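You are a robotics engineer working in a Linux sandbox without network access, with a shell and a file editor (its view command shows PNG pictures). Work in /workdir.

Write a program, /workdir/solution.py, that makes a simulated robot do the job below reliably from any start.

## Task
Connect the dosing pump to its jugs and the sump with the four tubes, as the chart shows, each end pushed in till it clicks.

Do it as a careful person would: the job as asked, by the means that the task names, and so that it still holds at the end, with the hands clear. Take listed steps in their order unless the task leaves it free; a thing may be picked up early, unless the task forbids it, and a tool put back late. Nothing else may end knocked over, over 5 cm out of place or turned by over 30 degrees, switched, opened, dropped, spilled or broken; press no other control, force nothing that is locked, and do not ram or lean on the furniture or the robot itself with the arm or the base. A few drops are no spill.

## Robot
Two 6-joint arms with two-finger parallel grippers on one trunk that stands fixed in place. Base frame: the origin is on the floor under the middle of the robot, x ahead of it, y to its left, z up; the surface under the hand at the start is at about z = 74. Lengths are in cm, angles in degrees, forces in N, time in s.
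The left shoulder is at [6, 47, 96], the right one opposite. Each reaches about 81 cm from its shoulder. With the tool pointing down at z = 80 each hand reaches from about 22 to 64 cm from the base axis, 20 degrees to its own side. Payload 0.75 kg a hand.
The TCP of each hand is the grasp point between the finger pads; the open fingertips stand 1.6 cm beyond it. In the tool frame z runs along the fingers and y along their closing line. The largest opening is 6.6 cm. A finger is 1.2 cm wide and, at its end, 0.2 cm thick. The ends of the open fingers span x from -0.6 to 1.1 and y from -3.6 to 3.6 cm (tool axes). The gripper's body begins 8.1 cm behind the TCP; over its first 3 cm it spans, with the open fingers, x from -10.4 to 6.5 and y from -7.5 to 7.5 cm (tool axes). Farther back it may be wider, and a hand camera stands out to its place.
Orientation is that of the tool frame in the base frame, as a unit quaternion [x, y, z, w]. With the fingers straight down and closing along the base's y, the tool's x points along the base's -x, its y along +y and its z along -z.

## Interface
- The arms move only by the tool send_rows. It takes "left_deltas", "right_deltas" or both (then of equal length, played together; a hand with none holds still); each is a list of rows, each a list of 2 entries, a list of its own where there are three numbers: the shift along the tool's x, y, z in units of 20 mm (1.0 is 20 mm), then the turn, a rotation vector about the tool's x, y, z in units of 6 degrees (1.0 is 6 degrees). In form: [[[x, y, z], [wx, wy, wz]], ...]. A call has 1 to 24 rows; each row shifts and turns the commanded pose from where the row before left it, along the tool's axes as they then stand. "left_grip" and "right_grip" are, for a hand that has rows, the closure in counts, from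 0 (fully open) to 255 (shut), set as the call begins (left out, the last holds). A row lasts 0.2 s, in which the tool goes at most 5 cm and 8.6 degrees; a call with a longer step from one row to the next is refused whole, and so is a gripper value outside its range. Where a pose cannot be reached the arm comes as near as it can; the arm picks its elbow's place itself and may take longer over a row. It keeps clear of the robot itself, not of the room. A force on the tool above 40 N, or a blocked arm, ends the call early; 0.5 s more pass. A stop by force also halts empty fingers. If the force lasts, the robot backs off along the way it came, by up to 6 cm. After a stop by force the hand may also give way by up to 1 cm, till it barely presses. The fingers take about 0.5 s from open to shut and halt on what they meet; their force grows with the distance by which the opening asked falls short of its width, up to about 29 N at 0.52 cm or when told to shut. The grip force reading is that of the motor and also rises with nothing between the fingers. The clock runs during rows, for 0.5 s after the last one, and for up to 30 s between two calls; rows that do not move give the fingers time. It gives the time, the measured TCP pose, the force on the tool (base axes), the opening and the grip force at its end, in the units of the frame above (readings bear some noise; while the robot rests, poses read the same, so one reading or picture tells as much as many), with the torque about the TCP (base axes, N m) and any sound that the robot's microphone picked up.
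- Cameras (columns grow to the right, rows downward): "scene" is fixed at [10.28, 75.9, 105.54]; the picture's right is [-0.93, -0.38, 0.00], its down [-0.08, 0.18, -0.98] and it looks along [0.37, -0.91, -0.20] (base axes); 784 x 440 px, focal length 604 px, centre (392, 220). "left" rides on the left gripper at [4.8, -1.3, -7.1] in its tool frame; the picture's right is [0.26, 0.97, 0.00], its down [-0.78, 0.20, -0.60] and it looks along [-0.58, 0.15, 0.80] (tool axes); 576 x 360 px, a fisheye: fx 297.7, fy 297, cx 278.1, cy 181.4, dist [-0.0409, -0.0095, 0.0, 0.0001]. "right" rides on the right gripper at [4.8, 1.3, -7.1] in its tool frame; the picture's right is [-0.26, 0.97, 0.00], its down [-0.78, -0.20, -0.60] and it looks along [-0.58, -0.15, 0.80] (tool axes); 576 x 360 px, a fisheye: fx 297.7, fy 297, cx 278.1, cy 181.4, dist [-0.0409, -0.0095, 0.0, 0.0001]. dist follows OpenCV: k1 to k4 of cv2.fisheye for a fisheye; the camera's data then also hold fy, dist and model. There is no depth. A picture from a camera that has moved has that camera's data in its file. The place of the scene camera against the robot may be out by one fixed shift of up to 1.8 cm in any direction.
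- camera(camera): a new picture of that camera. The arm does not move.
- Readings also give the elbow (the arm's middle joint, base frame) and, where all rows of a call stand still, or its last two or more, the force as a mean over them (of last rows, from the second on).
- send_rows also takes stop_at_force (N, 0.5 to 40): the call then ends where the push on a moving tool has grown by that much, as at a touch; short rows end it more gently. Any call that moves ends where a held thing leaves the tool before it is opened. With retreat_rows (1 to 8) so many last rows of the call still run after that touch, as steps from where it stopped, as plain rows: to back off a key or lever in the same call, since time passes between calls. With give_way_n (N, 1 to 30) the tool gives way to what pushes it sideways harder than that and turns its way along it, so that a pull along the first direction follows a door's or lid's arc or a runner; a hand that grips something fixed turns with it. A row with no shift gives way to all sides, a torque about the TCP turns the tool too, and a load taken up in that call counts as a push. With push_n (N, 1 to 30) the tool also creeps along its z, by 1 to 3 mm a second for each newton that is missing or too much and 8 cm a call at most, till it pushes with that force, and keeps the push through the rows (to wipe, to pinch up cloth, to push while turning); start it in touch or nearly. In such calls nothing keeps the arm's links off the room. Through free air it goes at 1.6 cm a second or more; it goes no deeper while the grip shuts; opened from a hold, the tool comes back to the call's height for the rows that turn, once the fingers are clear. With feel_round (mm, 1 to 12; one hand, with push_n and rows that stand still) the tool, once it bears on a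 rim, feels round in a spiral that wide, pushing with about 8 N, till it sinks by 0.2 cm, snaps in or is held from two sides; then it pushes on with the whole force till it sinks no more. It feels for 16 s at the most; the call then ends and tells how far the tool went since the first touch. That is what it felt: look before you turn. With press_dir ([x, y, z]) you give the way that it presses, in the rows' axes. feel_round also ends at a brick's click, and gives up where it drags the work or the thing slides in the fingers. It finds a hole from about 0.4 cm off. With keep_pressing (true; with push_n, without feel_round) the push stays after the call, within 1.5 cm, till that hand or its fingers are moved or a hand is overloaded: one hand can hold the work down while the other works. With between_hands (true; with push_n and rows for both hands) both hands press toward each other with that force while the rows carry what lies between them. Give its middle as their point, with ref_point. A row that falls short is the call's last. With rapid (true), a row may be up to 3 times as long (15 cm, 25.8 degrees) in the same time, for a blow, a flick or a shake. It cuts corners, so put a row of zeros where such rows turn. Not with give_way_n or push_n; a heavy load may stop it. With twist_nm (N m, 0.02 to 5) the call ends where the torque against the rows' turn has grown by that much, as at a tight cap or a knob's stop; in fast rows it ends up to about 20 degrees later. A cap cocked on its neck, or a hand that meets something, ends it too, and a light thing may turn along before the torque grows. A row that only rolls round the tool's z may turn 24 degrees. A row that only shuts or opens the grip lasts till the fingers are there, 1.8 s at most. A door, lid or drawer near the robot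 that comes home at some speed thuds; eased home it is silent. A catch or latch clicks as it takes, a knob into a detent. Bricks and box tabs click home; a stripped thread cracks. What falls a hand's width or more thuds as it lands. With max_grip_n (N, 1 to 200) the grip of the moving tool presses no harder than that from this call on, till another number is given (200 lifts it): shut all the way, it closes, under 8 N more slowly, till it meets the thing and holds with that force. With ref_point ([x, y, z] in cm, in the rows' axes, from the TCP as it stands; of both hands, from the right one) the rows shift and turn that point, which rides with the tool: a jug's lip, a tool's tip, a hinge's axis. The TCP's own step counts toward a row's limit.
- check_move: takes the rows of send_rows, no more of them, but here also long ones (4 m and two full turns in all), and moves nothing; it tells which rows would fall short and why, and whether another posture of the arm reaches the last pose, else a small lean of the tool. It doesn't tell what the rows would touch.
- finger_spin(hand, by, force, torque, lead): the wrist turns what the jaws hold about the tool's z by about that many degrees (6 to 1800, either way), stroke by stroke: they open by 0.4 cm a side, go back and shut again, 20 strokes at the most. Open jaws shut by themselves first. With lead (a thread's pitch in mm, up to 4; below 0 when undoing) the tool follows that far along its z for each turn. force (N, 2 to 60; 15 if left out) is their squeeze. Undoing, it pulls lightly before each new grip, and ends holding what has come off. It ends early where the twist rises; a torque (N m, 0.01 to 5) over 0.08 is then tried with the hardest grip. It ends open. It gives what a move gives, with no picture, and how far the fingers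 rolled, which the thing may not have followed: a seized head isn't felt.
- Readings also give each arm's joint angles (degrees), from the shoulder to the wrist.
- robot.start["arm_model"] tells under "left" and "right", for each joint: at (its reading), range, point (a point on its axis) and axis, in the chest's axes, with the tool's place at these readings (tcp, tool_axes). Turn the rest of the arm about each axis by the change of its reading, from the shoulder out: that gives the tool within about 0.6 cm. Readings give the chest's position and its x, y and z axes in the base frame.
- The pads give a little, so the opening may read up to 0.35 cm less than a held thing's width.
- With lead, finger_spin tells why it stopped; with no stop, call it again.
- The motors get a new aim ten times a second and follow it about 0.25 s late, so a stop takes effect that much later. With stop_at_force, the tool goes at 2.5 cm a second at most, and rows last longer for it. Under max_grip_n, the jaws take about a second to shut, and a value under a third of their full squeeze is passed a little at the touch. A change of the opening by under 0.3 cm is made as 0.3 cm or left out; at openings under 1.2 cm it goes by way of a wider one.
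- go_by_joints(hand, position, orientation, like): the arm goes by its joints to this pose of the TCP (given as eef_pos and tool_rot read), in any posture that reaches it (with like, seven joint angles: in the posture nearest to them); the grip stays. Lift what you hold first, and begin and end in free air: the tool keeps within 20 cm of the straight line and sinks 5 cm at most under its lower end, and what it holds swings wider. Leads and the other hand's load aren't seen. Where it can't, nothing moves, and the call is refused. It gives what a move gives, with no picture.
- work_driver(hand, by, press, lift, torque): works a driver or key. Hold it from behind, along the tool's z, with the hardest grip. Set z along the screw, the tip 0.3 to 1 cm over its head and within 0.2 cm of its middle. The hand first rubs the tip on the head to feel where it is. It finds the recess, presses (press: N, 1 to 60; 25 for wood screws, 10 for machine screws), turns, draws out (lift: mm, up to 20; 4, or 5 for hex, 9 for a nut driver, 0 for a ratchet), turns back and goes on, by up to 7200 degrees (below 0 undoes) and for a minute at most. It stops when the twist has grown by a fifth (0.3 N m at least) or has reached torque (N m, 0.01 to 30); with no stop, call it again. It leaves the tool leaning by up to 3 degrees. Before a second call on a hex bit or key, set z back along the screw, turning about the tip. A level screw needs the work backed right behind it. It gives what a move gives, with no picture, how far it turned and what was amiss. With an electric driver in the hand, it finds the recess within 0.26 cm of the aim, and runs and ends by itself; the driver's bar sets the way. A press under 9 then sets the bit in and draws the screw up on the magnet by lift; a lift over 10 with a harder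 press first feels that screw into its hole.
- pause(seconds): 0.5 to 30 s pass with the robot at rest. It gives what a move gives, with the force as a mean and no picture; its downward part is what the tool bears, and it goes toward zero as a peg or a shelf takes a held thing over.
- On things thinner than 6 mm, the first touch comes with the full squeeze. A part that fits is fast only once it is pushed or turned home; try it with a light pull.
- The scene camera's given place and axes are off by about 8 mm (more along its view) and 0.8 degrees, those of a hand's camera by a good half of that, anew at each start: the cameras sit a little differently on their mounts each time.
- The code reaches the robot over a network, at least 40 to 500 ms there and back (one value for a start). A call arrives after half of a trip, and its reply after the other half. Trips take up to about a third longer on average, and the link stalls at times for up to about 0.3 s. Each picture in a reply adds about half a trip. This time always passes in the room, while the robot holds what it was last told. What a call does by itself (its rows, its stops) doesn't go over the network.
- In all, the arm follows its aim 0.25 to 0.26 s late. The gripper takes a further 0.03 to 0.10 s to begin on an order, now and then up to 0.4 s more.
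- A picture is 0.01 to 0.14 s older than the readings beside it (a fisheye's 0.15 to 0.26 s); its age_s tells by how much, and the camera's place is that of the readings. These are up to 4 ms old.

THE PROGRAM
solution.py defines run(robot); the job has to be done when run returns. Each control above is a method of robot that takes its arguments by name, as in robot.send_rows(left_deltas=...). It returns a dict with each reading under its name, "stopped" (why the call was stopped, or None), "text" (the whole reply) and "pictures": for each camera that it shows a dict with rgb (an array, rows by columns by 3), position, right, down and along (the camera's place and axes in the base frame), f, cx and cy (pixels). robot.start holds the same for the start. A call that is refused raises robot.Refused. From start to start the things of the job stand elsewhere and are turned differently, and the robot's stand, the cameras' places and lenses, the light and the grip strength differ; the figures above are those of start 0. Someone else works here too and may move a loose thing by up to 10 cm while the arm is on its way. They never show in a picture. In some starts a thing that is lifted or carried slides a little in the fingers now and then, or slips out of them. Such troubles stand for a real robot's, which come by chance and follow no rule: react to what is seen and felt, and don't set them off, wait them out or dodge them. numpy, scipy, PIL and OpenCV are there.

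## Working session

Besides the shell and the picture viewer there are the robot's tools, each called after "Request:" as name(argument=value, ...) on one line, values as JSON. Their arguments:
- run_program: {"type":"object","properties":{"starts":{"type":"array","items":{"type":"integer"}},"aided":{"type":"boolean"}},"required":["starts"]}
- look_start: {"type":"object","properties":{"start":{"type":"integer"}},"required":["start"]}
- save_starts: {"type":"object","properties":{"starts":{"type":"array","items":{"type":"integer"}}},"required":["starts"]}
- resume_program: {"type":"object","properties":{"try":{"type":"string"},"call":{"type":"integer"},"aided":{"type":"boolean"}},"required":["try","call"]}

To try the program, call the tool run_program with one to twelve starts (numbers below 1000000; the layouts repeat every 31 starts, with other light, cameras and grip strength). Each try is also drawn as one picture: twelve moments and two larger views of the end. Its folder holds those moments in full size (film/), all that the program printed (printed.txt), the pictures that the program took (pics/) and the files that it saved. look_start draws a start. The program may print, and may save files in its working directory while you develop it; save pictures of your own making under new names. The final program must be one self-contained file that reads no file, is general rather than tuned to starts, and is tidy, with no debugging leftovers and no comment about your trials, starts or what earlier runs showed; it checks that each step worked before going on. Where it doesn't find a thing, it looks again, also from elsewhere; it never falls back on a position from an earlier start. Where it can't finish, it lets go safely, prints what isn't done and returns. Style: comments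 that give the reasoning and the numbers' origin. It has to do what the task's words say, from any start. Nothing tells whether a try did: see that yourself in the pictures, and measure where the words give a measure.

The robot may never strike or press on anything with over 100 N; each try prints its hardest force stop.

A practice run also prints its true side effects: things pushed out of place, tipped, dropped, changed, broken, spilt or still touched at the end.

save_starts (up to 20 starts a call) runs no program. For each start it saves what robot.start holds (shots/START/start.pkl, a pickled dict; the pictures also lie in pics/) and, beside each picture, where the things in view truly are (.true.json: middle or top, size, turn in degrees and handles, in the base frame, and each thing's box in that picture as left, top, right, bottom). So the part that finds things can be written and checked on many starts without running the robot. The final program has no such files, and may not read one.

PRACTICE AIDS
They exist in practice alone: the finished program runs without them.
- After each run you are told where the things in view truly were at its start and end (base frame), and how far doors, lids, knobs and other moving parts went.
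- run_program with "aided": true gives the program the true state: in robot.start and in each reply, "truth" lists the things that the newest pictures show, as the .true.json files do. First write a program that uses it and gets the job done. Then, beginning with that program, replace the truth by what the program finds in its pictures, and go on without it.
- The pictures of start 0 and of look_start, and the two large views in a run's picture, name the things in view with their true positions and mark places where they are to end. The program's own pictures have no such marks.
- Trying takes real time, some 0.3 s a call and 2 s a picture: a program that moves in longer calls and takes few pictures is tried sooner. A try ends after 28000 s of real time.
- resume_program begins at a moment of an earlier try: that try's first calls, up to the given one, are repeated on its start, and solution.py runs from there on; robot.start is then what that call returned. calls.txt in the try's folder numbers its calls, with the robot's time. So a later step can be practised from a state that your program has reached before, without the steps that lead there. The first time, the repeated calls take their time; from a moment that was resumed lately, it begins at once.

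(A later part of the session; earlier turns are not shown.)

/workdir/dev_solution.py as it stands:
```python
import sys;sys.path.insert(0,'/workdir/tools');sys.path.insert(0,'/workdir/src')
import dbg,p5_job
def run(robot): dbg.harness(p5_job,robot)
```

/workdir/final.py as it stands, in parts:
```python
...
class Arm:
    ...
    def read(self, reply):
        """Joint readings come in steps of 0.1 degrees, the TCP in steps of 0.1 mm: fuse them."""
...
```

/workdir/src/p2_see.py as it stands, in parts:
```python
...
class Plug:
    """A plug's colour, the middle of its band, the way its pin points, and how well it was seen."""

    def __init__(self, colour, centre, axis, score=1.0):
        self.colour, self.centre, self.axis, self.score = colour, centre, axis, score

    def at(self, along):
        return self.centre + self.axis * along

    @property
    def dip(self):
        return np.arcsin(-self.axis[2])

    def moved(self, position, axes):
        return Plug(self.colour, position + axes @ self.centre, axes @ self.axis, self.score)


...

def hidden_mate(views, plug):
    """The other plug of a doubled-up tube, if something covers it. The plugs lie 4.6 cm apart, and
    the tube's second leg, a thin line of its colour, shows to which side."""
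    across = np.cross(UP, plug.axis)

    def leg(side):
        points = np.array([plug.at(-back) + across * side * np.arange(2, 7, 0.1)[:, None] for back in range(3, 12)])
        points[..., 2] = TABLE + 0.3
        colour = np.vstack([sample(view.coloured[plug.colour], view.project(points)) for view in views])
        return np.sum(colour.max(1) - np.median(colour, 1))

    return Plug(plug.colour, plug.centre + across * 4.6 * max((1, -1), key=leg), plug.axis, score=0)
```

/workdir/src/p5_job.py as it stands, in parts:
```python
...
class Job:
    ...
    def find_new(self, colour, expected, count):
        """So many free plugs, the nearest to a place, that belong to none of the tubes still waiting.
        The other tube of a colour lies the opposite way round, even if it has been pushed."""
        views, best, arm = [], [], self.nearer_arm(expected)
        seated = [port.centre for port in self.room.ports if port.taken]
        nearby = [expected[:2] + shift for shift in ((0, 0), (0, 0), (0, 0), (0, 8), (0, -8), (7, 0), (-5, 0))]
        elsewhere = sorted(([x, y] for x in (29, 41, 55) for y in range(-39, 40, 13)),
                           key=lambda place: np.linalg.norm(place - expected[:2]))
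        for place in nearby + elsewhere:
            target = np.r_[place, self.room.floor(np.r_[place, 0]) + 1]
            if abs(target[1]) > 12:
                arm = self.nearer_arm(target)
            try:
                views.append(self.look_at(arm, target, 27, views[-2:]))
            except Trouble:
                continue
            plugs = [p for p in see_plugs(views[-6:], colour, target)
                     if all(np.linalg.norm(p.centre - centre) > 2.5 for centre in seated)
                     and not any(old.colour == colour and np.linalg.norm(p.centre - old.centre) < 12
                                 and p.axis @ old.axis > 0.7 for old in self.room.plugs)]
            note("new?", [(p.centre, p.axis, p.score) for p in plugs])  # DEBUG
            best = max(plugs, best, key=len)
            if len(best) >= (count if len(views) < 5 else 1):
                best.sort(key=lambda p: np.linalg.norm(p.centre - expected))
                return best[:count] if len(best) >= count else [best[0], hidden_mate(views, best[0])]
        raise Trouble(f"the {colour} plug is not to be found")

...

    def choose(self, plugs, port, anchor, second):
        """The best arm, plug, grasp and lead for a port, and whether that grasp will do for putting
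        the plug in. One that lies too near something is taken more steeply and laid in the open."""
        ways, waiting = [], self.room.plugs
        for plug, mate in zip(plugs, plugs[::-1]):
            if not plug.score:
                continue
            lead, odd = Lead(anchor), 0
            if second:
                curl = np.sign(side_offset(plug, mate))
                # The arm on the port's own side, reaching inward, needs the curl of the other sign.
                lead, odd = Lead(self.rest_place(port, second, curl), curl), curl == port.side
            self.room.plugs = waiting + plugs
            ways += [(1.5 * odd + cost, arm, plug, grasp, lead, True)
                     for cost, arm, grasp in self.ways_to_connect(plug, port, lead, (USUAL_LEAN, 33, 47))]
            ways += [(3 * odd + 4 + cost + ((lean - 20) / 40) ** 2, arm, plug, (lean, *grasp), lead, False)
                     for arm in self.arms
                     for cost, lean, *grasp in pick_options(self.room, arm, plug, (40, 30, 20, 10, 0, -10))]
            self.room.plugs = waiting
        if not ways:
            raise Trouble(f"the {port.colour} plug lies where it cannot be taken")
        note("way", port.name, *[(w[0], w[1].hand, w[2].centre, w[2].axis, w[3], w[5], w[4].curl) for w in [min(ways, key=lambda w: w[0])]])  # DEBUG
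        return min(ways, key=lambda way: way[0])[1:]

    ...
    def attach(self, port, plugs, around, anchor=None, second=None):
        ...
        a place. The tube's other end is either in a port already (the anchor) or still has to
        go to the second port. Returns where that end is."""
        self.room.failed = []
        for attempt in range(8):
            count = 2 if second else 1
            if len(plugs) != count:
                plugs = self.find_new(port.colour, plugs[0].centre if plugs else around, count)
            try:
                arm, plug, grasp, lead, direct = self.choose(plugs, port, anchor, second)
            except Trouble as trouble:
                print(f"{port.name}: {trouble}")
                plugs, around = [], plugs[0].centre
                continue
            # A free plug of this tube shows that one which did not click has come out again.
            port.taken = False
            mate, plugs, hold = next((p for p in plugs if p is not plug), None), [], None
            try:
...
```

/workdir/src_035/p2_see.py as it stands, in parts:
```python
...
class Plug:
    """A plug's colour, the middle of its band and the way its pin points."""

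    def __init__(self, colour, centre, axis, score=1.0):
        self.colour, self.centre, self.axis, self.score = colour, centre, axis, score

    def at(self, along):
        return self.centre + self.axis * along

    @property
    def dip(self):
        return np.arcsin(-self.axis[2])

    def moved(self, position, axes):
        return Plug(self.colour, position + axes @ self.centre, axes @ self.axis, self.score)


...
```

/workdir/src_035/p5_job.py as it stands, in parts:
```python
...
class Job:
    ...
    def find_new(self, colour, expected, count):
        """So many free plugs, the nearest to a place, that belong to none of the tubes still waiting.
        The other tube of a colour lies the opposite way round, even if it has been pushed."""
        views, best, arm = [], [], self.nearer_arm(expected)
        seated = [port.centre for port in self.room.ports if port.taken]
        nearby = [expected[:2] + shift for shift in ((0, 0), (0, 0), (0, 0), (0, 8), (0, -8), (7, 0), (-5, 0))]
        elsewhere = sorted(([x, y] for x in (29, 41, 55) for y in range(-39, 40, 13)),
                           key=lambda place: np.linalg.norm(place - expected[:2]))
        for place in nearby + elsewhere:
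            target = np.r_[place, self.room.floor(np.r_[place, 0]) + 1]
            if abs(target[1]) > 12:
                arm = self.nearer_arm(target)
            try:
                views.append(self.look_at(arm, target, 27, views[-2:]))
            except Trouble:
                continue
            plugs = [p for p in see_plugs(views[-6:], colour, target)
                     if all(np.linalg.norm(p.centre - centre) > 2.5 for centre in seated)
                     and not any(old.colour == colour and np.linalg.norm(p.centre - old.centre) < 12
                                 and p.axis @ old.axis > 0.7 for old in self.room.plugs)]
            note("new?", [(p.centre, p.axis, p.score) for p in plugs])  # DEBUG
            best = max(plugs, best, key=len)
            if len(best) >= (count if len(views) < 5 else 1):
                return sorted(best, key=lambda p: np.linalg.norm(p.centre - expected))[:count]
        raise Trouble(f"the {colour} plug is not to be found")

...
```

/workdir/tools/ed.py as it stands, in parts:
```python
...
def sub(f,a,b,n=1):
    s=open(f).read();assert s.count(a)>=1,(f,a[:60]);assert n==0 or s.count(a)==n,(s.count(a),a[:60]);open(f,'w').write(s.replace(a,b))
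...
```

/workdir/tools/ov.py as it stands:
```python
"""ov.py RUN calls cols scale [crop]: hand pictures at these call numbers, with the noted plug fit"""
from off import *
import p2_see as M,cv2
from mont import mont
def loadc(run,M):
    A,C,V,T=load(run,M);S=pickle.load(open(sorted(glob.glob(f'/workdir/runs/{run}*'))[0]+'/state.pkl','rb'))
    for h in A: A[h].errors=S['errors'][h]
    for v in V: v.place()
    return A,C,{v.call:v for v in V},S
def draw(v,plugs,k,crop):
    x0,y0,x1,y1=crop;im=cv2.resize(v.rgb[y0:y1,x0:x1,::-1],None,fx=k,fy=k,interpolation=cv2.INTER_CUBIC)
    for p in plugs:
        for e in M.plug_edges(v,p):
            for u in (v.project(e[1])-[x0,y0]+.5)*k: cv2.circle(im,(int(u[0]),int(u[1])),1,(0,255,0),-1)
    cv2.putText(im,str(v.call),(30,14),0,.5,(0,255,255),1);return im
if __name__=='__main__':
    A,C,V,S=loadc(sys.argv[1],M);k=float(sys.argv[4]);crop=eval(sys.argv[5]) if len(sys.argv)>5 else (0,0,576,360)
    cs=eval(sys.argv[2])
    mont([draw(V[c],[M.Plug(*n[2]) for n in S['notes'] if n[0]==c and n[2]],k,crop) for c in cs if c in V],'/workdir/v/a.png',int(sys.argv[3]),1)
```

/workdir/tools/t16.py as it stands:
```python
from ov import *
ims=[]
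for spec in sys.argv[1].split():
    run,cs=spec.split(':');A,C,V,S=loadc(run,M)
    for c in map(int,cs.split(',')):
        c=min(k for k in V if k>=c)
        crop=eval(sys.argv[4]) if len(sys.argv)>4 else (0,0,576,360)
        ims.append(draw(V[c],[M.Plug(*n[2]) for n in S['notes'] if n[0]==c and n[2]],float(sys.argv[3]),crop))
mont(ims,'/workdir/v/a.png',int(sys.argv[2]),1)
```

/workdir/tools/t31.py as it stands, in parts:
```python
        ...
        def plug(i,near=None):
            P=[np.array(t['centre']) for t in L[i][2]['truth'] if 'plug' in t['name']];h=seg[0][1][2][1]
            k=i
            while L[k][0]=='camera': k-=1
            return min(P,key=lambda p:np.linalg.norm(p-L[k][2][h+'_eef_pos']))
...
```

```bash
cd /workdir; cp v/solution_035.py solution.py; d=$(ls -d runs/* | tail -1); echo $d; grep -vE "new\? \(\)|down|hold change|ring" $d/notes.txt | cut -c1-150 | head -50
```

```text
runs/044_start330
225 new? (([46.13 8.36 75.98] [-0.32 0.61 -0.73] 0.86))
225 way pump B in (4.60 left [46.13 8.36 75.98] [-0.32 0.61 -0.73] (33 -35 3.20) True 0)
229 pick view [-0.31 -0.01 0.28] [-0.32 0.58 -0.75] 0.92 err[-0.47 0.20 0.21]
235 closed 1.29 [-0.21 0.00 0.85] [0.83 0.00 0.55]
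237 held [-0.22 -0.03 1.10] [0.86 -0.01 0.52] (0.66 0.65 0.17 0.20 0.41 0.11 0.11) err[-0.38 0.18 0.00]
239 insert pump B in left -30
251 at 0 0 [-0.03 -0.03 -0.05] [0.02 -0.00 -1.00]
252 press 3 [-0.03 -0.01 -0.22] [-4.50 8.40 7.00] 
253 press 5 [0.00 -0.02 -0.31] [-4.20 6.40 9.30] 
254 press 7 [0.04 -0.06 -0.41] [-5.10 7.10 12.30] 
255 press 10 [0.07 -0.09 -0.49] [-2.00 2.50 15.10] 
256 press 13 [0.07 -0.10 -0.55] [-2.60 3.80 16.20] 
257 press 16 [0.07 -0.10 -0.61] [-4.60 8.10 21.20] 
258 press 19 [-0.05 -0.06 -1.03] [-4.90 8.20 23.70] heard: snap
```

```bash
cd /workdir; cp dev_solution.py solution.py
```

```text
(no output)
```

Request:
run_program(starts=[392,423,454,377,408,383,414,382], aided=true)

```text
start 392: the program ran to its end; ended at 1772 s after 771 calls; force stops 0; side effects: none; picture: runs/045_start392/film.png
truly, at the start (base frame, cm): red dosing tube middle [35.5, 1.0, 75.0]; red tube plug middle [32.6, -10.3, 74.8], turned 1.0 degrees; red tube plug middle [37.3, -10.3, 74.8], turned 0.0 degrees; blue dosing tube middle [38.0, 12.7, 74.3]; blue tube plug middle [32.1, 2.7, 74.8], turned 160.0 degrees; blue tube plug middle [36.4, 1.1, 74.8], turned -16.0 degrees; red dosing tube middle [31.9, -30.0, 74.4]; red tube plug middle [29.8, -18.4, 74.8], turned 1.0 degrees; red tube plug middle [34.4, -18.5, 74.8], turned 177.0 degrees; blue dosing tube middle [40.3, -29.4, 74.4]; blue tube plug middle [39.6, -17.7, 74.8], turned 170.0 degrees; blue tube plug middle [44.2, -18.3, 74.8], turned -5.0 degrees; buffer jug middle [54.5, 7.5, 79.9], turned -90.0 degrees; twin dosing pump middle [53.7, -8.8, 78.0], turned -84.0 degrees; calcium jug middle [63.0, 19.0, 79.9], turned -72.0 degrees; nano sump middle [55.5, -32.2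, 79.3], turned -79.0 degrees
truly, at the end (base frame, cm): red dosing tube middle [48.4, 19.8, 74.6]; red tube plug middle [37.9, 9.1, 74.7], turned -34.0 degrees; blue dosing tube middle [54.7, -3.3, 93.1]; blue tube plug middle [51.5, 7.5, 85.7], turned 78.0 degrees; blue tube plug middle [50.4, -11.9, 83.1], turned -95.0 degrees; red dosing tube middle [53.9, -16.9, 93.4]; red tube plug middle [50.2, -28.0, 85.8], turned 108.0 degrees; blue dosing tube middle [53.3, -22.7, 92.6]; blue tube plug middle [51.3, -34.3, 85.8], turned 110.0 degrees; blue tube plug middle [50.8, -16.1, 83.2], turned -26.0 degrees; nano sump middle [55.5, -32.2, 79.3], turned -79.0 degrees
calls 772 taken 6 t 2303 cpu 390

start 423: the program ran to its end; ended at 1224 s after 629 calls; force stops 0; side effects: none; picture: runs/045_start423/film.png
truly, at the start (base frame, cm): red dosing tube middle [35.5, 1.0, 75.0]; red tube plug middle [32.6, -10.3, 74.8], turned 1.0 degrees; red tube plug middle [37.3, -10.3, 74.8], turned 0.0 degrees; blue dosing tube middle [38.0, 12.7, 74.3]; blue tube plug middle [32.1, 2.7, 74.8], turned 160.0 degrees; blue tube plug middle [36.4, 1.1, 74.8], turned -16.0 degrees; red dosing tube middle [31.9, -30.0, 74.4]; red tube plug middle [29.8, -18.4, 74.8], turned 1.0 degrees; red tube plug middle [34.4, -18.5, 74.8], turned 177.0 degrees; blue dosing tube middle [40.3, -29.4, 74.4]; blue tube plug middle [39.6, -17.7, 74.8], turned 170.0 degrees; blue tube plug middle [44.2, -18.3, 74.8], turned -5.0 degrees; buffer jug middle [54.5, 7.5, 79.9], turned -90.0 degrees; nano sump middle [55.5, -32.2, 79.3], turned -79.0 degrees; twin dosing pump middle [53.7, -8.8, 78.0], turned -84.0 degrees; calcium jug middle [63.0, 19.0, 79.9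], turned -72.0 degrees
truly, at the end (base frame, cm): red dosing tube middle [56.1, 12.6, 87.3]; red tube plug middle [54.3, 15.0, 76.1], turned 179.0 degrees; red tube plug middle [60.2, 18.1, 85.8], turned 64.0 degrees; blue dosing tube middle [52.2, -3.4, 94.3]; blue tube plug middle [51.5, 7.5, 85.8], turned 47.0 degrees; blue tube plug middle [50.4, -11.9, 83.2], turned -175.0 degrees; red dosing tube middle [53.0, -16.8, 93.8]; red tube plug middle [50.1, -28.0, 85.7], turned 109.0 degrees; red tube plug middle [49.8, -6.6, 83.1], turned -57.0 degrees; blue dosing tube middle [52.8, -22.8, 92.8]; blue tube plug middle [51.3, -34.3, 85.7], turned 109.0 degrees; blue tube plug middle [50.8, -16.1, 83.1], turned -25.0 degrees; nano sump middle [55.5, -32.2, 79.3], turned -79.0 degrees
calls 630 taken 7 t 1685 cpu 129

start 454: the program ran to its end; ended at 874 s after 493 calls; force stops 0; side effects: none; picture: runs/045_start454/film.png
truly, at the start (base frame, cm): red dosing tube middle [35.5, 1.0, 75.0]; red tube plug middle [32.6, -10.3, 74.8], turned 1.0 degrees; red tube plug middle [37.3, -10.3, 74.8], turned 0.0 degrees; blue dosing tube middle [38.0, 12.7, 74.3]; blue tube plug middle [32.1, 2.7, 74.8], turned 160.0 degrees; blue tube plug middle [36.4, 1.1, 74.8], turned -16.0 degrees; red dosing tube middle [31.9, -30.0, 74.4]; red tube plug middle [29.8, -18.4, 74.8], turned 1.0 degrees; red tube plug middle [34.4, -18.5, 74.8], turned 177.0 degrees; blue dosing tube middle [40.3, -29.4, 74.4]; blue tube plug middle [39.6, -17.7, 74.8], turned 170.0 degrees; blue tube plug middle [44.2, -18.3, 74.8], turned -5.0 degrees; buffer jug middle [54.5, 7.5, 79.9], turned -90.0 degrees; nano sump middle [55.5, -32.2, 79.3], turned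 -79.0 degrees; twin dosing pump middle [53.7, -8.8, 78.0], turned -84.0 degrees; calcium jug middle [63.0, 19.0, 79.9], turned -72.0 degrees
truly, at the end (base frame, cm): red dosing tube middle [54.0, 6.7, 88.7]; red tube plug middle [49.5, -2.5, 83.2], turned 100.0 degrees; red tube plug middle [60.2, 18.1, 85.7], turned 101.0 degrees; blue dosing tube middle [54.5, -3.3, 93.3]; blue tube plug middle [51.5, 7.4, 85.7], turned 72.0 degrees; blue tube plug middle [50.6, -11.9, 83.1], turned -88.0 degrees; red dosing tube middle [53.2, -16.7, 93.8]; blue dosing tube middle [53.1, -22.9, 92.8]; blue tube plug middle [51.3, -34.2, 85.8], turned 109.0 degrees; blue tube plug middle [51.1, -16.2, 83.1], turned -16.0 degrees; nano sump middle [55.5, -32.2, 79.3], turned -79.0 degrees
calls 494 taken 8 t 1333 cpu 91

start 377: the program ran to its end; ended at 716 s after 407 calls; force stops 0; side effects: none; picture: runs/045_start377/film.png
truly, at the start (base frame, cm): red dosing tube middle [29.0, -1.5, 74.3]; red tube plug middle [25.3, -12.9, 74.8], turned 13.0 degrees; red tube plug middle [29.7, -11.9, 74.8], turned -168.0 degrees; blue dosing tube middle [22.8, 13.2, 74.4]; blue tube plug middle [22.6, 1.5, 74.8], turned -171.0 degrees; blue tube plug middle [27.1, 2.3, 74.8], turned -172.0 degrees; red dosing tube middle [26.2, -44.5, 74.4]; red tube plug middle [22.1, -33.6, 74.8], turned 11.0 degrees; red tube plug middle [26.6, -32.8, 74.8], turned -172.0 degrees; blue dosing tube middle [35.9, -34.4, 74.4]; blue tube plug middle [29.4, -24.6, 74.8], turned -160.0 degrees; blue tube plug middle [33.6, -22.9, 74.8], turned 25.0 degrees; buffer jug middle [42.2, 1.7, 79.9], turned -89.0 degrees; calcium jug middle [45.9, 13.1, 79.9], turned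 -95.0 degrees; nano sump middle [47.1, -38.3, 79.3], turned -90.0 degrees; twin dosing pump middle [43.5, -15.9, 78.0], turned -96.0 degrees
truly, at the end (base frame, cm): red dosing tube middle [38.6, 1.5, 93.1]; red tube plug middle [42.9, 13.3, 85.7], turned 48.0 degrees; red tube plug middle [40.6, -8.6, 83.2], turned 114.0 degrees; blue dosing tube middle [43.4, -9.0, 92.9]; blue tube plug middle [39.2, 1.6, 85.8], turned 99.0 degrees; blue tube plug middle [39.5, -18.2, 83.1], turned -85.0 degrees; red dosing tube middle [37.2, -24.9, 82.5]; red tube plug middle [40.1, -12.9, 83.2], turned 25.0 degrees; red tube plug middle [42.5, -33.1, 85.8], turned -118.0 degrees; blue dosing tube middle [43.3, -29.1, 94.4]; blue tube plug middle [42.6, -39.5, 85.7], turned 78.0 degrees; blue tube plug middle [39.0, -22.4, 83.2], turned -24.0 degrees; nano sump middle [47.1, -38.3, 79.3], turned -90.0 degrees; twin dosing pump middle [43.4, -16.0, 78.0], turned -97.0 degrees
calls 408 taken 8 t 1057 cpu 40

start 408: the program ran to its end; ended at 763 s after 413 calls; force stops 0; side effects: none; picture: runs/045_start408/film.png
truly, at the start (base frame, cm): red dosing tube middle [29.0, -1.5, 74.3]; red tube plug middle [25.3, -12.9, 74.8], turned 13.0 degrees; red tube plug middle [29.7, -11.9, 74.8], turned -168.0 degrees; blue dosing tube middle [22.8, 13.2, 74.4]; blue tube plug middle [22.6, 1.5, 74.8], turned -171.0 degrees; blue tube plug middle [27.1, 2.3, 74.8], turned -172.0 degrees; red dosing tube middle [26.2, -44.5, 74.4]; red tube plug middle [22.1, -33.6, 74.8], turned 11.0 degrees; red tube plug middle [26.6, -32.8, 74.8], turned -172.0 degrees; blue dosing tube middle [35.9, -34.4, 74.4]; blue tube plug middle [29.4, -24.6, 74.8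], turned -160.0 degrees; blue tube plug middle [33.6, -22.9, 74.8], turned 25.0 degrees; buffer jug middle [42.2, 1.7, 79.9], turned -89.0 degrees; twin dosing pump middle [43.5, -15.9, 78.0], turned -96.0 degrees; calcium jug middle [45.9, 13.1, 79.9], turned -95.0 degrees; nano sump middle [47.1, -38.3, 79.3], turned -90.0 degrees
truly, at the end (base frame, cm): red dosing tube middle [38.5, 1.5, 93.0]; red tube plug middle [43.0, 13.2, 85.7], turned 48.0 degrees; red tube plug middle [40.6, -8.7, 83.1], turned 106.0 degrees; blue dosing tube middle [43.1, -9.2, 93.4]; blue tube plug middle [39.2, 1.6, 85.8], turned 104.0 degrees; blue tube plug middle [39.6, -18.2, 83.2], turned -158.0 degrees; red dosing tube middle [37.3, -25.0, 82.5]; red tube plug middle [40.1, -12.9, 83.2], turned 31.0 degrees; red tube plug middle [42.5, -33.1, 85.8], turned -118.0 degrees; blue dosing tube middle [43.4, -29.2, 94.4]; blue tube plug middle [42.6, -39.5, 85.7], turned 77.0 degrees; blue tube plug middle [39.2, -22.5, 83.2], turned -27.0 degrees; nano sump middle [47.1, -38.3, 79.3], turned -90.0 degrees; twin dosing pump middle [43.5, -15.9, 78.0], turned -96.0 degrees
calls 414 taken 8 t 1153 cpu 40

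start 383: the program ran to its end; ended at 733 s after 431 calls; force stops 0; side effects: none; picture: runs/045_start383/film.png
truly, at the start (base frame, cm): red dosing tube middle [31.7, 0.1, 74.4]; red tube plug middle [33.6, -11.4, 74.8], turned 24.0 degrees; red tube plug middle [37.9, -9.8, 74.8], turned -161.0 degrees; blue dosing tube middle [22.7, 10.5, 74.3]; blue tube plug middle [23.1, -1.2, 74.8], turned -168.0 degrees; blue tube plug middle [27.6, -0.1, 74.8], turned 16.0 degrees; red dosing tube middle [27.7, -22.8, 74.4]; red tube plug middle [25.2, -11.4, 74.8], turned 3.0 degrees; red tube plug middle [29.8, -11.3, 74.8], turned 179.0 degrees; blue dosing tube middle [34.6, -36.1, 74.4]; blue tube plug middle [34.7, -24.4, 74.8], turned 166.0 degrees; blue tube plug middle [39.2, -25.4, 74.8], turned -9.0 degrees; buffer jug middle [49.0, 6.0, 79.9], turned -105.0 degrees; twin dosing pump middle [49.4, -10.8, 78.0], turned -92.0 degrees; calcium jug middle [49.3, 19.4, 79.9], turned -85.0 degrees; nano sump middle [52.8, -35.5, 79.3], turned -94.0 degrees
truly, at the end (base frame, cm): red dosing tube middle [45.6, 6.0, 87.2]; red tube plug middle [46.3, 19.1, 85.7], turned 70.0 degrees; red tube plug middle [46.0, -3.7, 83.1], turned -142.0 degrees; blue dosing tube middle [44.2, -2.2, 83.9]; blue tube plug middle [45.7, -13.2, 83.2], turned -169.0 degrees; blue tube plug middle [46.0, 6.7, 85.8], turned 100.0 degrees; red dosing tube middle [51.1, -17.9, 92.9]; red tube plug middle [48.7, -29.9, 85.7], turned 131.0 degrees; red tube plug middle [45.8, -8.0, 83.2], turned -25.0 degrees; blue dosing tube middle [50.4, -24.3, 91.8]; blue tube plug middle [48.2, -36.2, 85.8], turned 82.0 degrees; blue tube plug middle [45.5, -17.5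, 83.1], turned -41.0 degrees; nano sump middle [52.8, -35.5, 79.3], turned -94.0 degrees; calcium jug middle [49.3, 19.4, 79.9], turned -85.0 degrees
calls 432 taken 8 t 1134 cpu 41

start 414: the program ran to its end; ended at 774 s after 448 calls; force stops 0; side effects: none; picture: runs/045_start414/film.png
truly, at the start (base frame, cm): red dosing tube middle [31.7, 0.1, 74.4]; red tube plug middle [33.6, -11.4, 74.8], turned 24.0 degrees; red tube plug middle [37.9, -9.8, 74.8], turned -161.0 degrees; blue dosing tube middle [22.7, 10.5, 74.3]; blue tube plug middle [23.1, -1.2, 74.8], turned -168.0 degrees; blue tube plug middle [27.6, -0.1, 74.8], turned 16.0 degrees; red dosing tube middle [27.7, -22.8, 74.4]; red tube plug middle [25.2, -11.4, 74.8], turned 3.0 degrees; red tube plug middle [29.8, -11.3, 74.8], turned 179.0 degrees; blue dosing tube middle [34.6, -36.1, 74.4]; blue tube plug middle [34.7, -24.4, 74.8], turned 166.0 degrees; blue tube plug middle [39.2, -25.4, 74.8], turned -9.0 degrees; nano sump middle [52.8, -35.5, 79.3], turned -94.0 degrees; buffer jug middle [49.0, 6.0, 79.9], turned -105.0 degrees; twin dosing pump middle [49.4, -10.8, 78.0], turned -92.0 degrees; calcium jug middle [49.3, 19.4, 79.9], turned -85.0 degrees
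truly, at the end (base frame, cm): red dosing tube middle [48.7, 6.6, 93.1]; red tube plug middle [46.3, 19.1, 85.7], turned 49.0 degrees; red tube plug middle [46.0, -3.7, 83.1], turned -155.0 degrees; blue dosing tube middle [48.2, -4.0, 87.0]; blue tube plug middle [45.7, -13.4, 83.1], turned 58.0 degrees; blue tube plug middle [46.0, 6.7, 85.8], turned 102.0 degrees; red dosing tube middle [51.4, -18.0, 92.9]; red tube plug middle [48.7, -29.9, 85.7], turned 130.0 degrees; red tube plug middle [45.9, -8.0, 83.2], turned -20.0 degrees; blue dosing tube middle [50.5, -24.4, 91.8]; blue tube plug middle [48.2, -36.3, 85.7], turned 80.0 degrees; blue tube plug middle [45.6, -17.6, 83.1], turned -39.0 degrees; nano sump middle [52.8, -35.5, 79.3], turned -94.0 degrees; calcium jug middle [49.3, 19.4, 79.9], turned -85.0 degrees
calls 449 taken 8 t 1145 cpu 44

start 382: the program ran to its end; ended at 674 s after 380 calls; force stops 0; side effects: none; picture: runs/045_start382/film.png
truly, at the start (base frame, cm): red dosing tube middle [32.2, 2.6, 74.4]; red tube plug middle [30.8, -8.9, 74.8], turned 5.0 degrees; red tube plug middle [34.9, -8.7, 74.8], turned 178.0 degrees; blue dosing tube middle [32.6, 14.7, 74.4]; blue tube plug middle [26.9, 4.0, 74.8], turned 151.0 degrees; blue tube plug middle [33.7, 3.0, 74.8], turned -98.0 degrees; red dosing tube middle [26.2, -31.5, 74.4]; red tube plug middle [23.6, -20.1, 74.8], turned 3.0 degrees; red tube plug middle [28.2, -20.0, 74.8], turned 179.0 degrees; blue dosing tube middle [41.7, -25.4, 74.4]; blue tube plug middle [37.5, -14.5, 74.8], turned -172.0 degrees; blue tube plug middle [42.0, -13.7, 74.8], turned 13.0 degrees; buffer jug middle [47.3, 6.9, 79.9], turned -101.0 degrees; calcium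 jug middle [49.5, 19.0, 79.9], turned -90.0 degrees; twin dosing pump middle [51.9, -11.2, 78.0], turned -101.0 degrees; nano sump middle [51.7, -34.3, 79.3], turned -89.0 degrees
truly, at the end (base frame, cm): red dosing tube middle [50.4, 6.9, 93.4]; red tube plug middle [46.5, 19.0, 85.7], turned 71.0 degrees; red tube plug middle [49.6, -3.7, 83.2], turned -142.0 degrees; blue dosing tube middle [50.2, -2.8, 92.3]; blue tube plug middle [44.4, 7.5, 85.8], turned 80.0 degrees; blue tube plug middle [47.9, -13.2, 83.2], turned -75.0 degrees; red dosing tube middle [44.1, -19.6, 84.6]; red tube plug middle [48.9, -7.9, 83.1], turned 25.0 degrees; red tube plug middle [47.2, -29.1, 85.7], turned -105.0 degrees; blue dosing tube middle [49.8, -25.1, 94.3]; blue tube plug middle [47.2, -35.5, 85.8], turned 88.0 degrees; blue tube plug middle [47.1, -17.4, 83.1], turned -43.0 degrees; nano sump middle [51.7, -34.3, 79.3], turned -89.0 degrees
calls 381 taken 8 t 1048 cpu 32
```

```bash
cd /workdir; cp v/solution_035.py solution.py; for d in runs/045_*; do echo == $d; grep -E "P:|EXC|lay down|shoulder|way buffer|insert buffer|way pump B in" $d/notes.txt | cut -c1-140 | head -24; done
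```

```text
== runs/045_start377
50 way buffer jug (6.76 right [22.63 2.25 74.75] [0.22 -0.98 0.00] (0 -17 2.00) False -1.00)
62 lay down [26.00 8.26 74.75] [-0.33 -0.94 0.00] (1.32 0)
73 way buffer jug (5.15 left [25.66 8.53 74.70] [-0.26 -0.97 0.02] (40 0 2.00) True -1.00)
91 insert buffer jug left -80
119 way pump B in (0.13 right [29.18 -7.75 75.95] [-0.66 0.22 -0.72] (40 0 3.20) True 0)
407 P: All eight plugs clicked home.
== runs/045_start382
50 way buffer jug (0.24 left [26.98 4.57 74.76] [-0.34 -0.94 0.00] (40 0 3.20) True -1.00)
69 insert buffer jug left -100
95 way pump B in (0.14 right [29.49 3.29 75.90] [-0.57 0.49 -0.66] (40 0 3.20) True 0)
380 P: All eight plugs clicked home.
== runs/045_start383
50 way buffer jug (6.71 left [23.21 -0.45 74.74] [0.28 -0.96 -0.00] (0 -17 2.00) False -1.00)
62 lay down [28.00 6.03 74.75] [-0.72 -0.69 0.00] (-2.19 0)
72 way buffer jug (7.66 left [26.43 7.14 74.66] [-0.84 -0.55 0.02] (40 17 2.00) True -1.00)
89 insert buffer jug left -100
116 way pump B in (5.62 right [28.76 -9.43 74.77] [-0.65 -0.76 -0.03] (33 24 2.00) True 0)
158 shoulder 0.35
342 P: sump B: the plug does not lie as it did
431 P: All eight plugs clicked home.
== runs/045_start392
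61 way buffer jug (7.12 left [36.45 1.73 74.69] [-0.32 -0.95 -0.01] (20 0 3.20) False 1.00)
72 lay down [36.00 1.99 74.75] [-0.30 -0.95 0.00] (19.94 0)
82 way buffer jug (0.08 left [32.10 3.07 74.76] [-0.29 -0.96 -0.02] (40 0 3.20) True -1.00)
101 insert buffer jug left -100
131 way pump B in (0.31 right [36.54 3.42 75.73] [-0.64 0.53 -0.56] (40 -10 3.20) True 0)
173 P: calcium jug: the plug does not lie as it did
203 lay down [40.00 13.38 74.75] [0.32 -0.95 0.00] (1.11 0)
230 lay down [40.00 12.85 74.75] [-0.20 -0.98 0.00] (-11.01 0)
259 lay down [40.00 14.19 74.75] [-0.25 -0.97 0.00] (-10.60 0)
286 lay down [40.00 12.60 74.75] [-0.27 -0.96 0.00] (20.05 0)
315 lay down [38.00 12.19 74.75] [-0.51 -0.86 0.00] (19.72 0)
343 lay down [38.00 12.26 74.75] [-0.38 -0.92 0.00] (10.05 0)
371 lay down [38.00 12.15 74.75] [-0.38 -0.92 0.00] (11.10 0)
377 P: Leaving the tube from the calcium jug to the pump A in: no plug could be put into the calcium jug
568 lay down [38.00 11.99 74.75] [-0.34 -0.94 0.00] (11.03 0)
596 lay down [38.00 11.80 74.75] [-0.34 -0.94 0.00] (41.41 0)
625 lay down [38.00 11.38 74.75] [-0.34 -0.94 0.00] (9.81 0)
653 lay down [38.00 11.16 74.75] [-0.32 -0.95 0.00] (11.38 0)
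681 lay down [38.00 11.18 74.75] [-0.31 -0.95 0.00] (10.37 0)
708 lay down [38.00 10.62 74.75] [-0.32 -0.95 0.00] (10.45 0)
736 lay down [38.00 10.20 74.75] [-0.30 -0.95 0.00] (10.42 0)
764 lay down [38.00 10.04 74.75] [-0.26 -0.97 0.00] (10.38 0)
770 P: Leaving the tube from the calcium jug to the pump A in: no plug could be put into the calcium jug
771 P: No plug has clicked into: calcium jug, pump A in
== runs/045_start408
50 way buffer jug (6.58 right [22.68 2.28 74.77] [0.21 -0.98 -0.00] (0 -17 2.40) False -1.00)
62 lay down [26.00 8.18 74.75] [-0.32 -0.95 0.00] (0.12 0)
73 way buffer jug (7.23 left [25.91 8.06 74.68] [-0.24 -0.97 0.00] (40 10 2.00) True -1.00)
92 insert buffer jug left -90
120 way pump B in (0.13 right [27.33 -8.86 75.62] [-0.77 0.16 -0.62] (40 0 3.20) True 0)
413 P: All eight plugs clicked home.
== runs/045_start414
50 way buffer jug (6.69 left [23.19 -0.47 74.74] [0.28 -0.96 -0.00] (0 -17 2.00) False -1.00)
63 lay down [26.00 5.59 74.75] [-0.73 -0.69 0.00] (-0.35 0)
73 way buffer jug (6.81 left [25.54 5.63 74.87] [-0.79 -0.62 -0.02] (40 24 2.00) True -1.00)
91 insert buffer jug left -100
118 shoulder 0.35
147 way pump B in (4.29 left [19.15 8.41 83.39] [-0.92 0.26 0.30] (40 24 3.20) True 0)
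448 P: All eight plugs clicked home.
== runs/045_start423
61 way buffer jug (7.03 left [36.41 1.74 74.76] [-0.31 -0.95 -0.03] (20 0 3.20) False 1.00)
73 lay down [36.00 1.86 74.75] [-0.32 -0.95 0.00] (19.11 0)
90 way buffer jug (7.01 left [35.95 1.72 74.78] [-0.33 -0.94 -0.01] (20 0 3.20) False 1.00)
105 lay down [36.00 1.78 74.75] [-0.33 -0.95 0.00] (19.25 0)
121 way buffer jug (7.06 left [36.14 1.34 74.73] [-0.32 -0.95 -0.02] (20 0 3.20) False 1.00)
132 lay down [36.00 1.57 74.75] [-0.30 -0.95 0.00] (19.62 0)
142 way buffer jug (0.11 left [31.98 3.08 74.74] [-0.29 -0.96 0.04] (40 0 3.20) True -1.00)
161 insert buffer jug left -110
164 P: buffer jug: the plug has slipped in the fingers
166 lay down [42.00 10.20 74.75] [0.20 -0.98 0.00] (41.51 0)
177 way buffer jug (0.39 left [40.34 12.32 75.60] [-0.49 -0.67 -0.55] (40 17 3.20) True -1.00)
195 insert buffer jug left -110
221 way pump B in (2.94 left [41.42 15.50 75.69] [0.21 0.82 -0.53] (40 -10 3.20) True 0)
261 P: calcium jug: the plug does not lie as it did
283 lay down [36.00 -4.71 74.75] [-0.14 -0.99 0.00] (9.77 0)
395 P: Leaving the tube from the calcium jug to the pump A in: the red plug is not to be found
628 P: Leaving the tube from the calcium jug to the pump A in: the red plug is not to be found
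629 P: No plug has clicked into: pump A in
== runs/045_start454
61 way buffer jug (7.24 left [36.34 1.69 74.63] [-0.32 -0.95 -0.01] (30 0 3.20) False 1.00)
73 lay down [36.00 1.84 74.75] [-0.31 -0.95 0.00] (30.66 0)
89 way buffer jug (8.43 left [36.05 1.52 74.37] [-0.31 -0.95 -0.01] (40 0 3.20) False 1.00)
101 lay down [36.00 1.63 74.75] [-0.32 -0.95 0.00] (41.18 0)
111 way buffer jug (0.14 left [31.96 3.12 74.64] [-0.28 -0.96 0.03] (40 0 3.20) True -1.00)
130 insert buffer jug left -110
157 way pump B in (0.35 right [35.92 4.60 75.70] [-0.60 0.57 -0.57] (40 -10 3.20) True 0)
200 P: calcium jug: the plug does not lie as it did
230 lay down [28.00 12.33 74.75] [-0.92 0.40 0.00] (22.87 0)
493 P: All eight plugs clicked home.
```

```bash
cd /workdir; cmp solution.py v/solution_035.py && echo restored; awk '$1>=170 && $1<=290' runs/045_start392/notes.txt | grep -E "way|new\? \(\(" | cut -c1-150 | awk '/way/{print last; print} {last=$0}'; echo; awk '$1>=255 && $1<=330' runs/045_start423/notes.txt | grep -E "way|new\? \(\(|insert|hang|lay" | cut -c1-150 | head -20; cd tools; python t16.py "045_start392:171,180,215 045_start423:265,300,340" 3 1
```

```text
restored

170 way calcium jug (2.47 left [32.55 -9.74 74.72] [0.02 -1.00 0.01] (40 0 3.20) True -1.00)
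190 new? (([41.83 6.71 74.74] [-0.21 -0.97 0.12] 0.60))
190 way calcium jug (9.29 left [41.83 6.71 74.74] [-0.21 -0.97 0.12] (0 17 2.40) False 1.00)
219 new? (([39.86 9.78 74.62] [-0.45 -0.89 -0.01] 0.90))
219 way calcium jug (8.30 left [39.86 9.78 74.62] [-0.45 -0.89 -0.01] (-10 0 3.20) False 1.00)
246 new? (([39.72 11.14 74.76] [-0.49 -0.87 0.01] 0.95))
246 way calcium jug (7.70 left [39.72 11.14 74.76] [-0.49 -0.87 0.01] (-10 0 3.20) False 1.00)
275 new? (([39.35 11.88 75.04] [-0.54 -0.84 0.02] 0.88))
275 way calcium jug (7.14 left [39.35 11.88 75.04] [-0.54 -0.84 0.02] (20 10 3.20) False 1.00)

259 way calcium jug (2.43 left [32.51 -9.68 74.71] [-0.02 -1.00 0.00] (40 0 3.20) True -1.00)
270 new? (([45.73 -3.60 75.17] [0.34 -0.89 -0.29] 0.91) ([41.68 -1.54 75.07] [-0.60 -0.73 -0.33] 0.90))
270 way calcium jug (4.13 right [41.68 -1.54 75.07] [-0.60 -0.73 -0.33] (10 0 3.20) False -1.00)
283 lay down [36.00 -4.71 74.75] [-0.14 -0.99 0.00] (9.77 0)
293 new? (([35.98 -4.61 75.01] [-0.18 -0.97 -0.16] 0.96) ([40.62 -3.51 75.14] [0.62 -0.74 -0.26] 0.87))
293 way calcium jug (2.03 left [35.98 -4.61 75.01] [-0.18 -0.97 -0.16] (40 -10 3.20) True -1.00)
308 hang [31.00 22.07 111.00] 160.00 0 [-46.00 -1.40 79.52 1.70 98.41 -124.90]
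310 hang [31.00 22.07 111.00] 160.00 0 [-46.13 -0.48 78.82 2.55 98.41 53.12]
311 hang [31.00 22.07 111.00] 160.00 0 [-17.90 -29.13 134.48 -77.83 50.51 149.38]
312 hang [49.56 22.07 111.00] 160.00 0 [-11.47 6.10 100.00 -75.80 56.48 149.90]
313 hang [55.19 20.02 92.54] 160.00 1 [-12.30 30.99 94.94 -81.08 53.03 160.49]
313 insert calcium jug left -100
316 hold change 0.10 0.00 0.88
318 hold change -0.16 -0.00 0.96
321 hold change 0.38 -0.00 0.88
```

View /workdir/v/a.png

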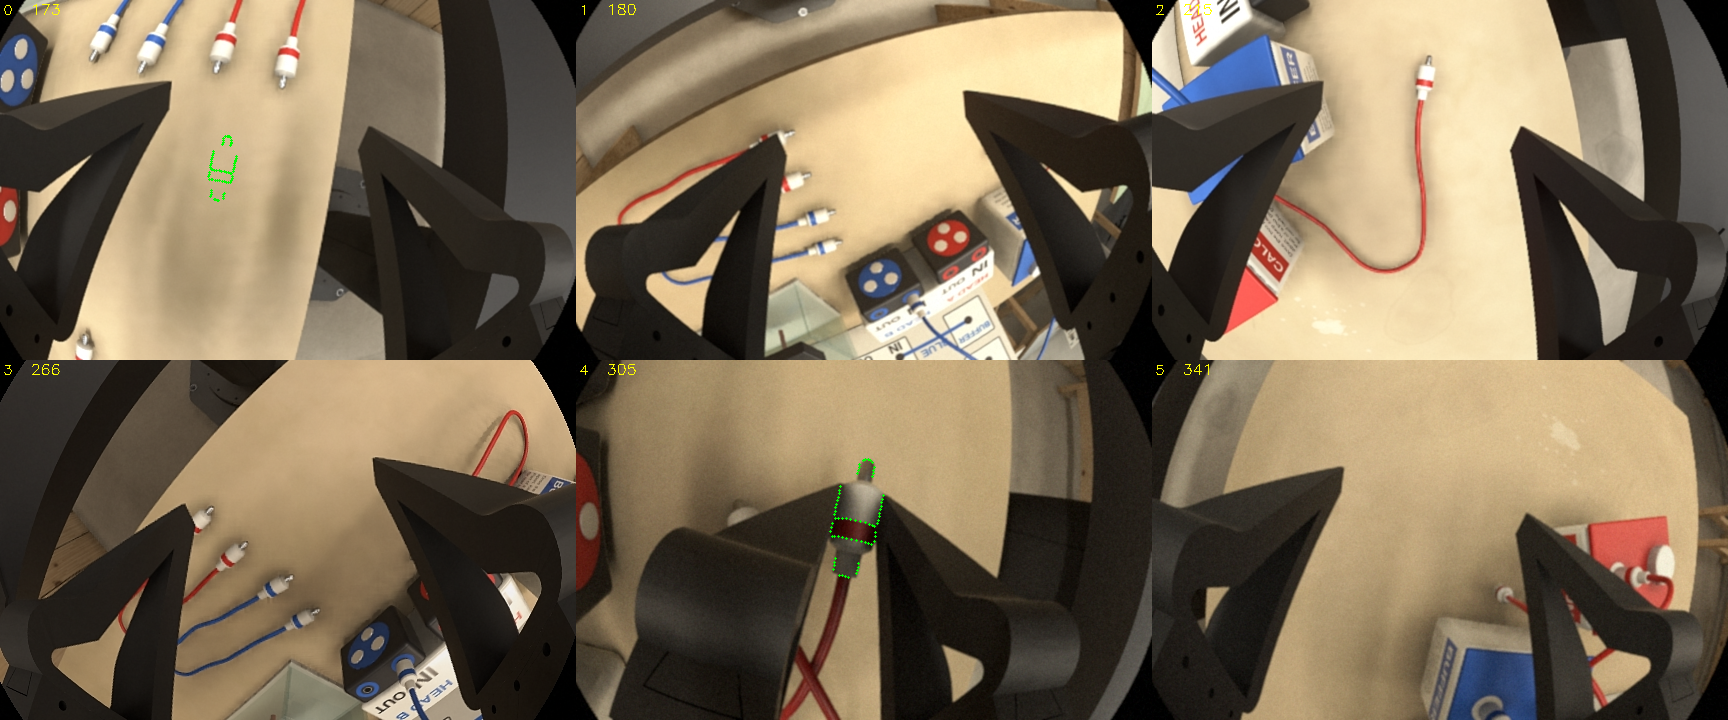

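```bash
cd /workdir/tools; python - <<'EOF'
from ed import *
S,J='../src/p2_see.py','../src/p5_job.py'
s=open(S).read();open(S,'w').write(s[:s.index('\n\ndef hidden_mate')])
sub(S,'''"""A plug's colour, the middle of its band, the way its pin points, and how well it was seen."""''','''"""A plug's colour, the middle of its band and the way its pin points."""''')
sub(J,'''                best.sort(key=lambda p: np.linalg.norm(p.centre - expected))
                return best[:count] if len(best) >= count else [best[0], hidden_mate(views, best[0])]
''','''                return sorted(best, key=lambda p: np.linalg.norm(p.centre - expected))[:count]
''')
sub(J,'''            if not plug.score:
                continue
''','')
sub(J,'''    def choose(self, plugs, port, anchor, second):
        """The best arm, plug, grasp and lead for a port, and whether that grasp will do for putting
        the plug in. One that lies too near something is taken more steeply and laid in the open."""
        ways, waiting = [], self.room.plugs
''','''    def choose(self, plugs, port, anchor, second, attempt):
        """The best arm, plug, grasp and lead for a port, and whether that grasp will do for putting
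        the plug in. One that lies too near something is taken more steeply and laid in the open;
        that detour counts for more as the attempts run out."""
        ways, waiting, detour = [], self.room.plugs, 4 + 2 * max(0, attempt - 2)
''')
sub(J,'(3 * odd + 4 + cost','(3 * odd + detour + cost')
sub(J,'self.choose(plugs, port, anchor, second)','self.choose(plugs, port, anchor, second, attempt)')
EOF
cd ..; diff -r src_035 src -x __pycache__ | grep -c '^[<>]'; diff src_035/p2_see.py src/p2_see.py; cd tools; python build.py; cd ..; awk 'length>120' final.py | wc -l; python -c "import ast;ast.parse(open('final.py').read())"; cp dev_solution.py solution.py
```

```text
101
97a98,102
>     def shows(self, point):
>         """Whether a point lies inside the picture, with some pixels to spare."""
>         pixel = self.project(point)
>         return (pixel > 5).all() and (pixel < np.array(self.pale.shape[::-1]) - 5).all()
> 
1846 lines
0
```

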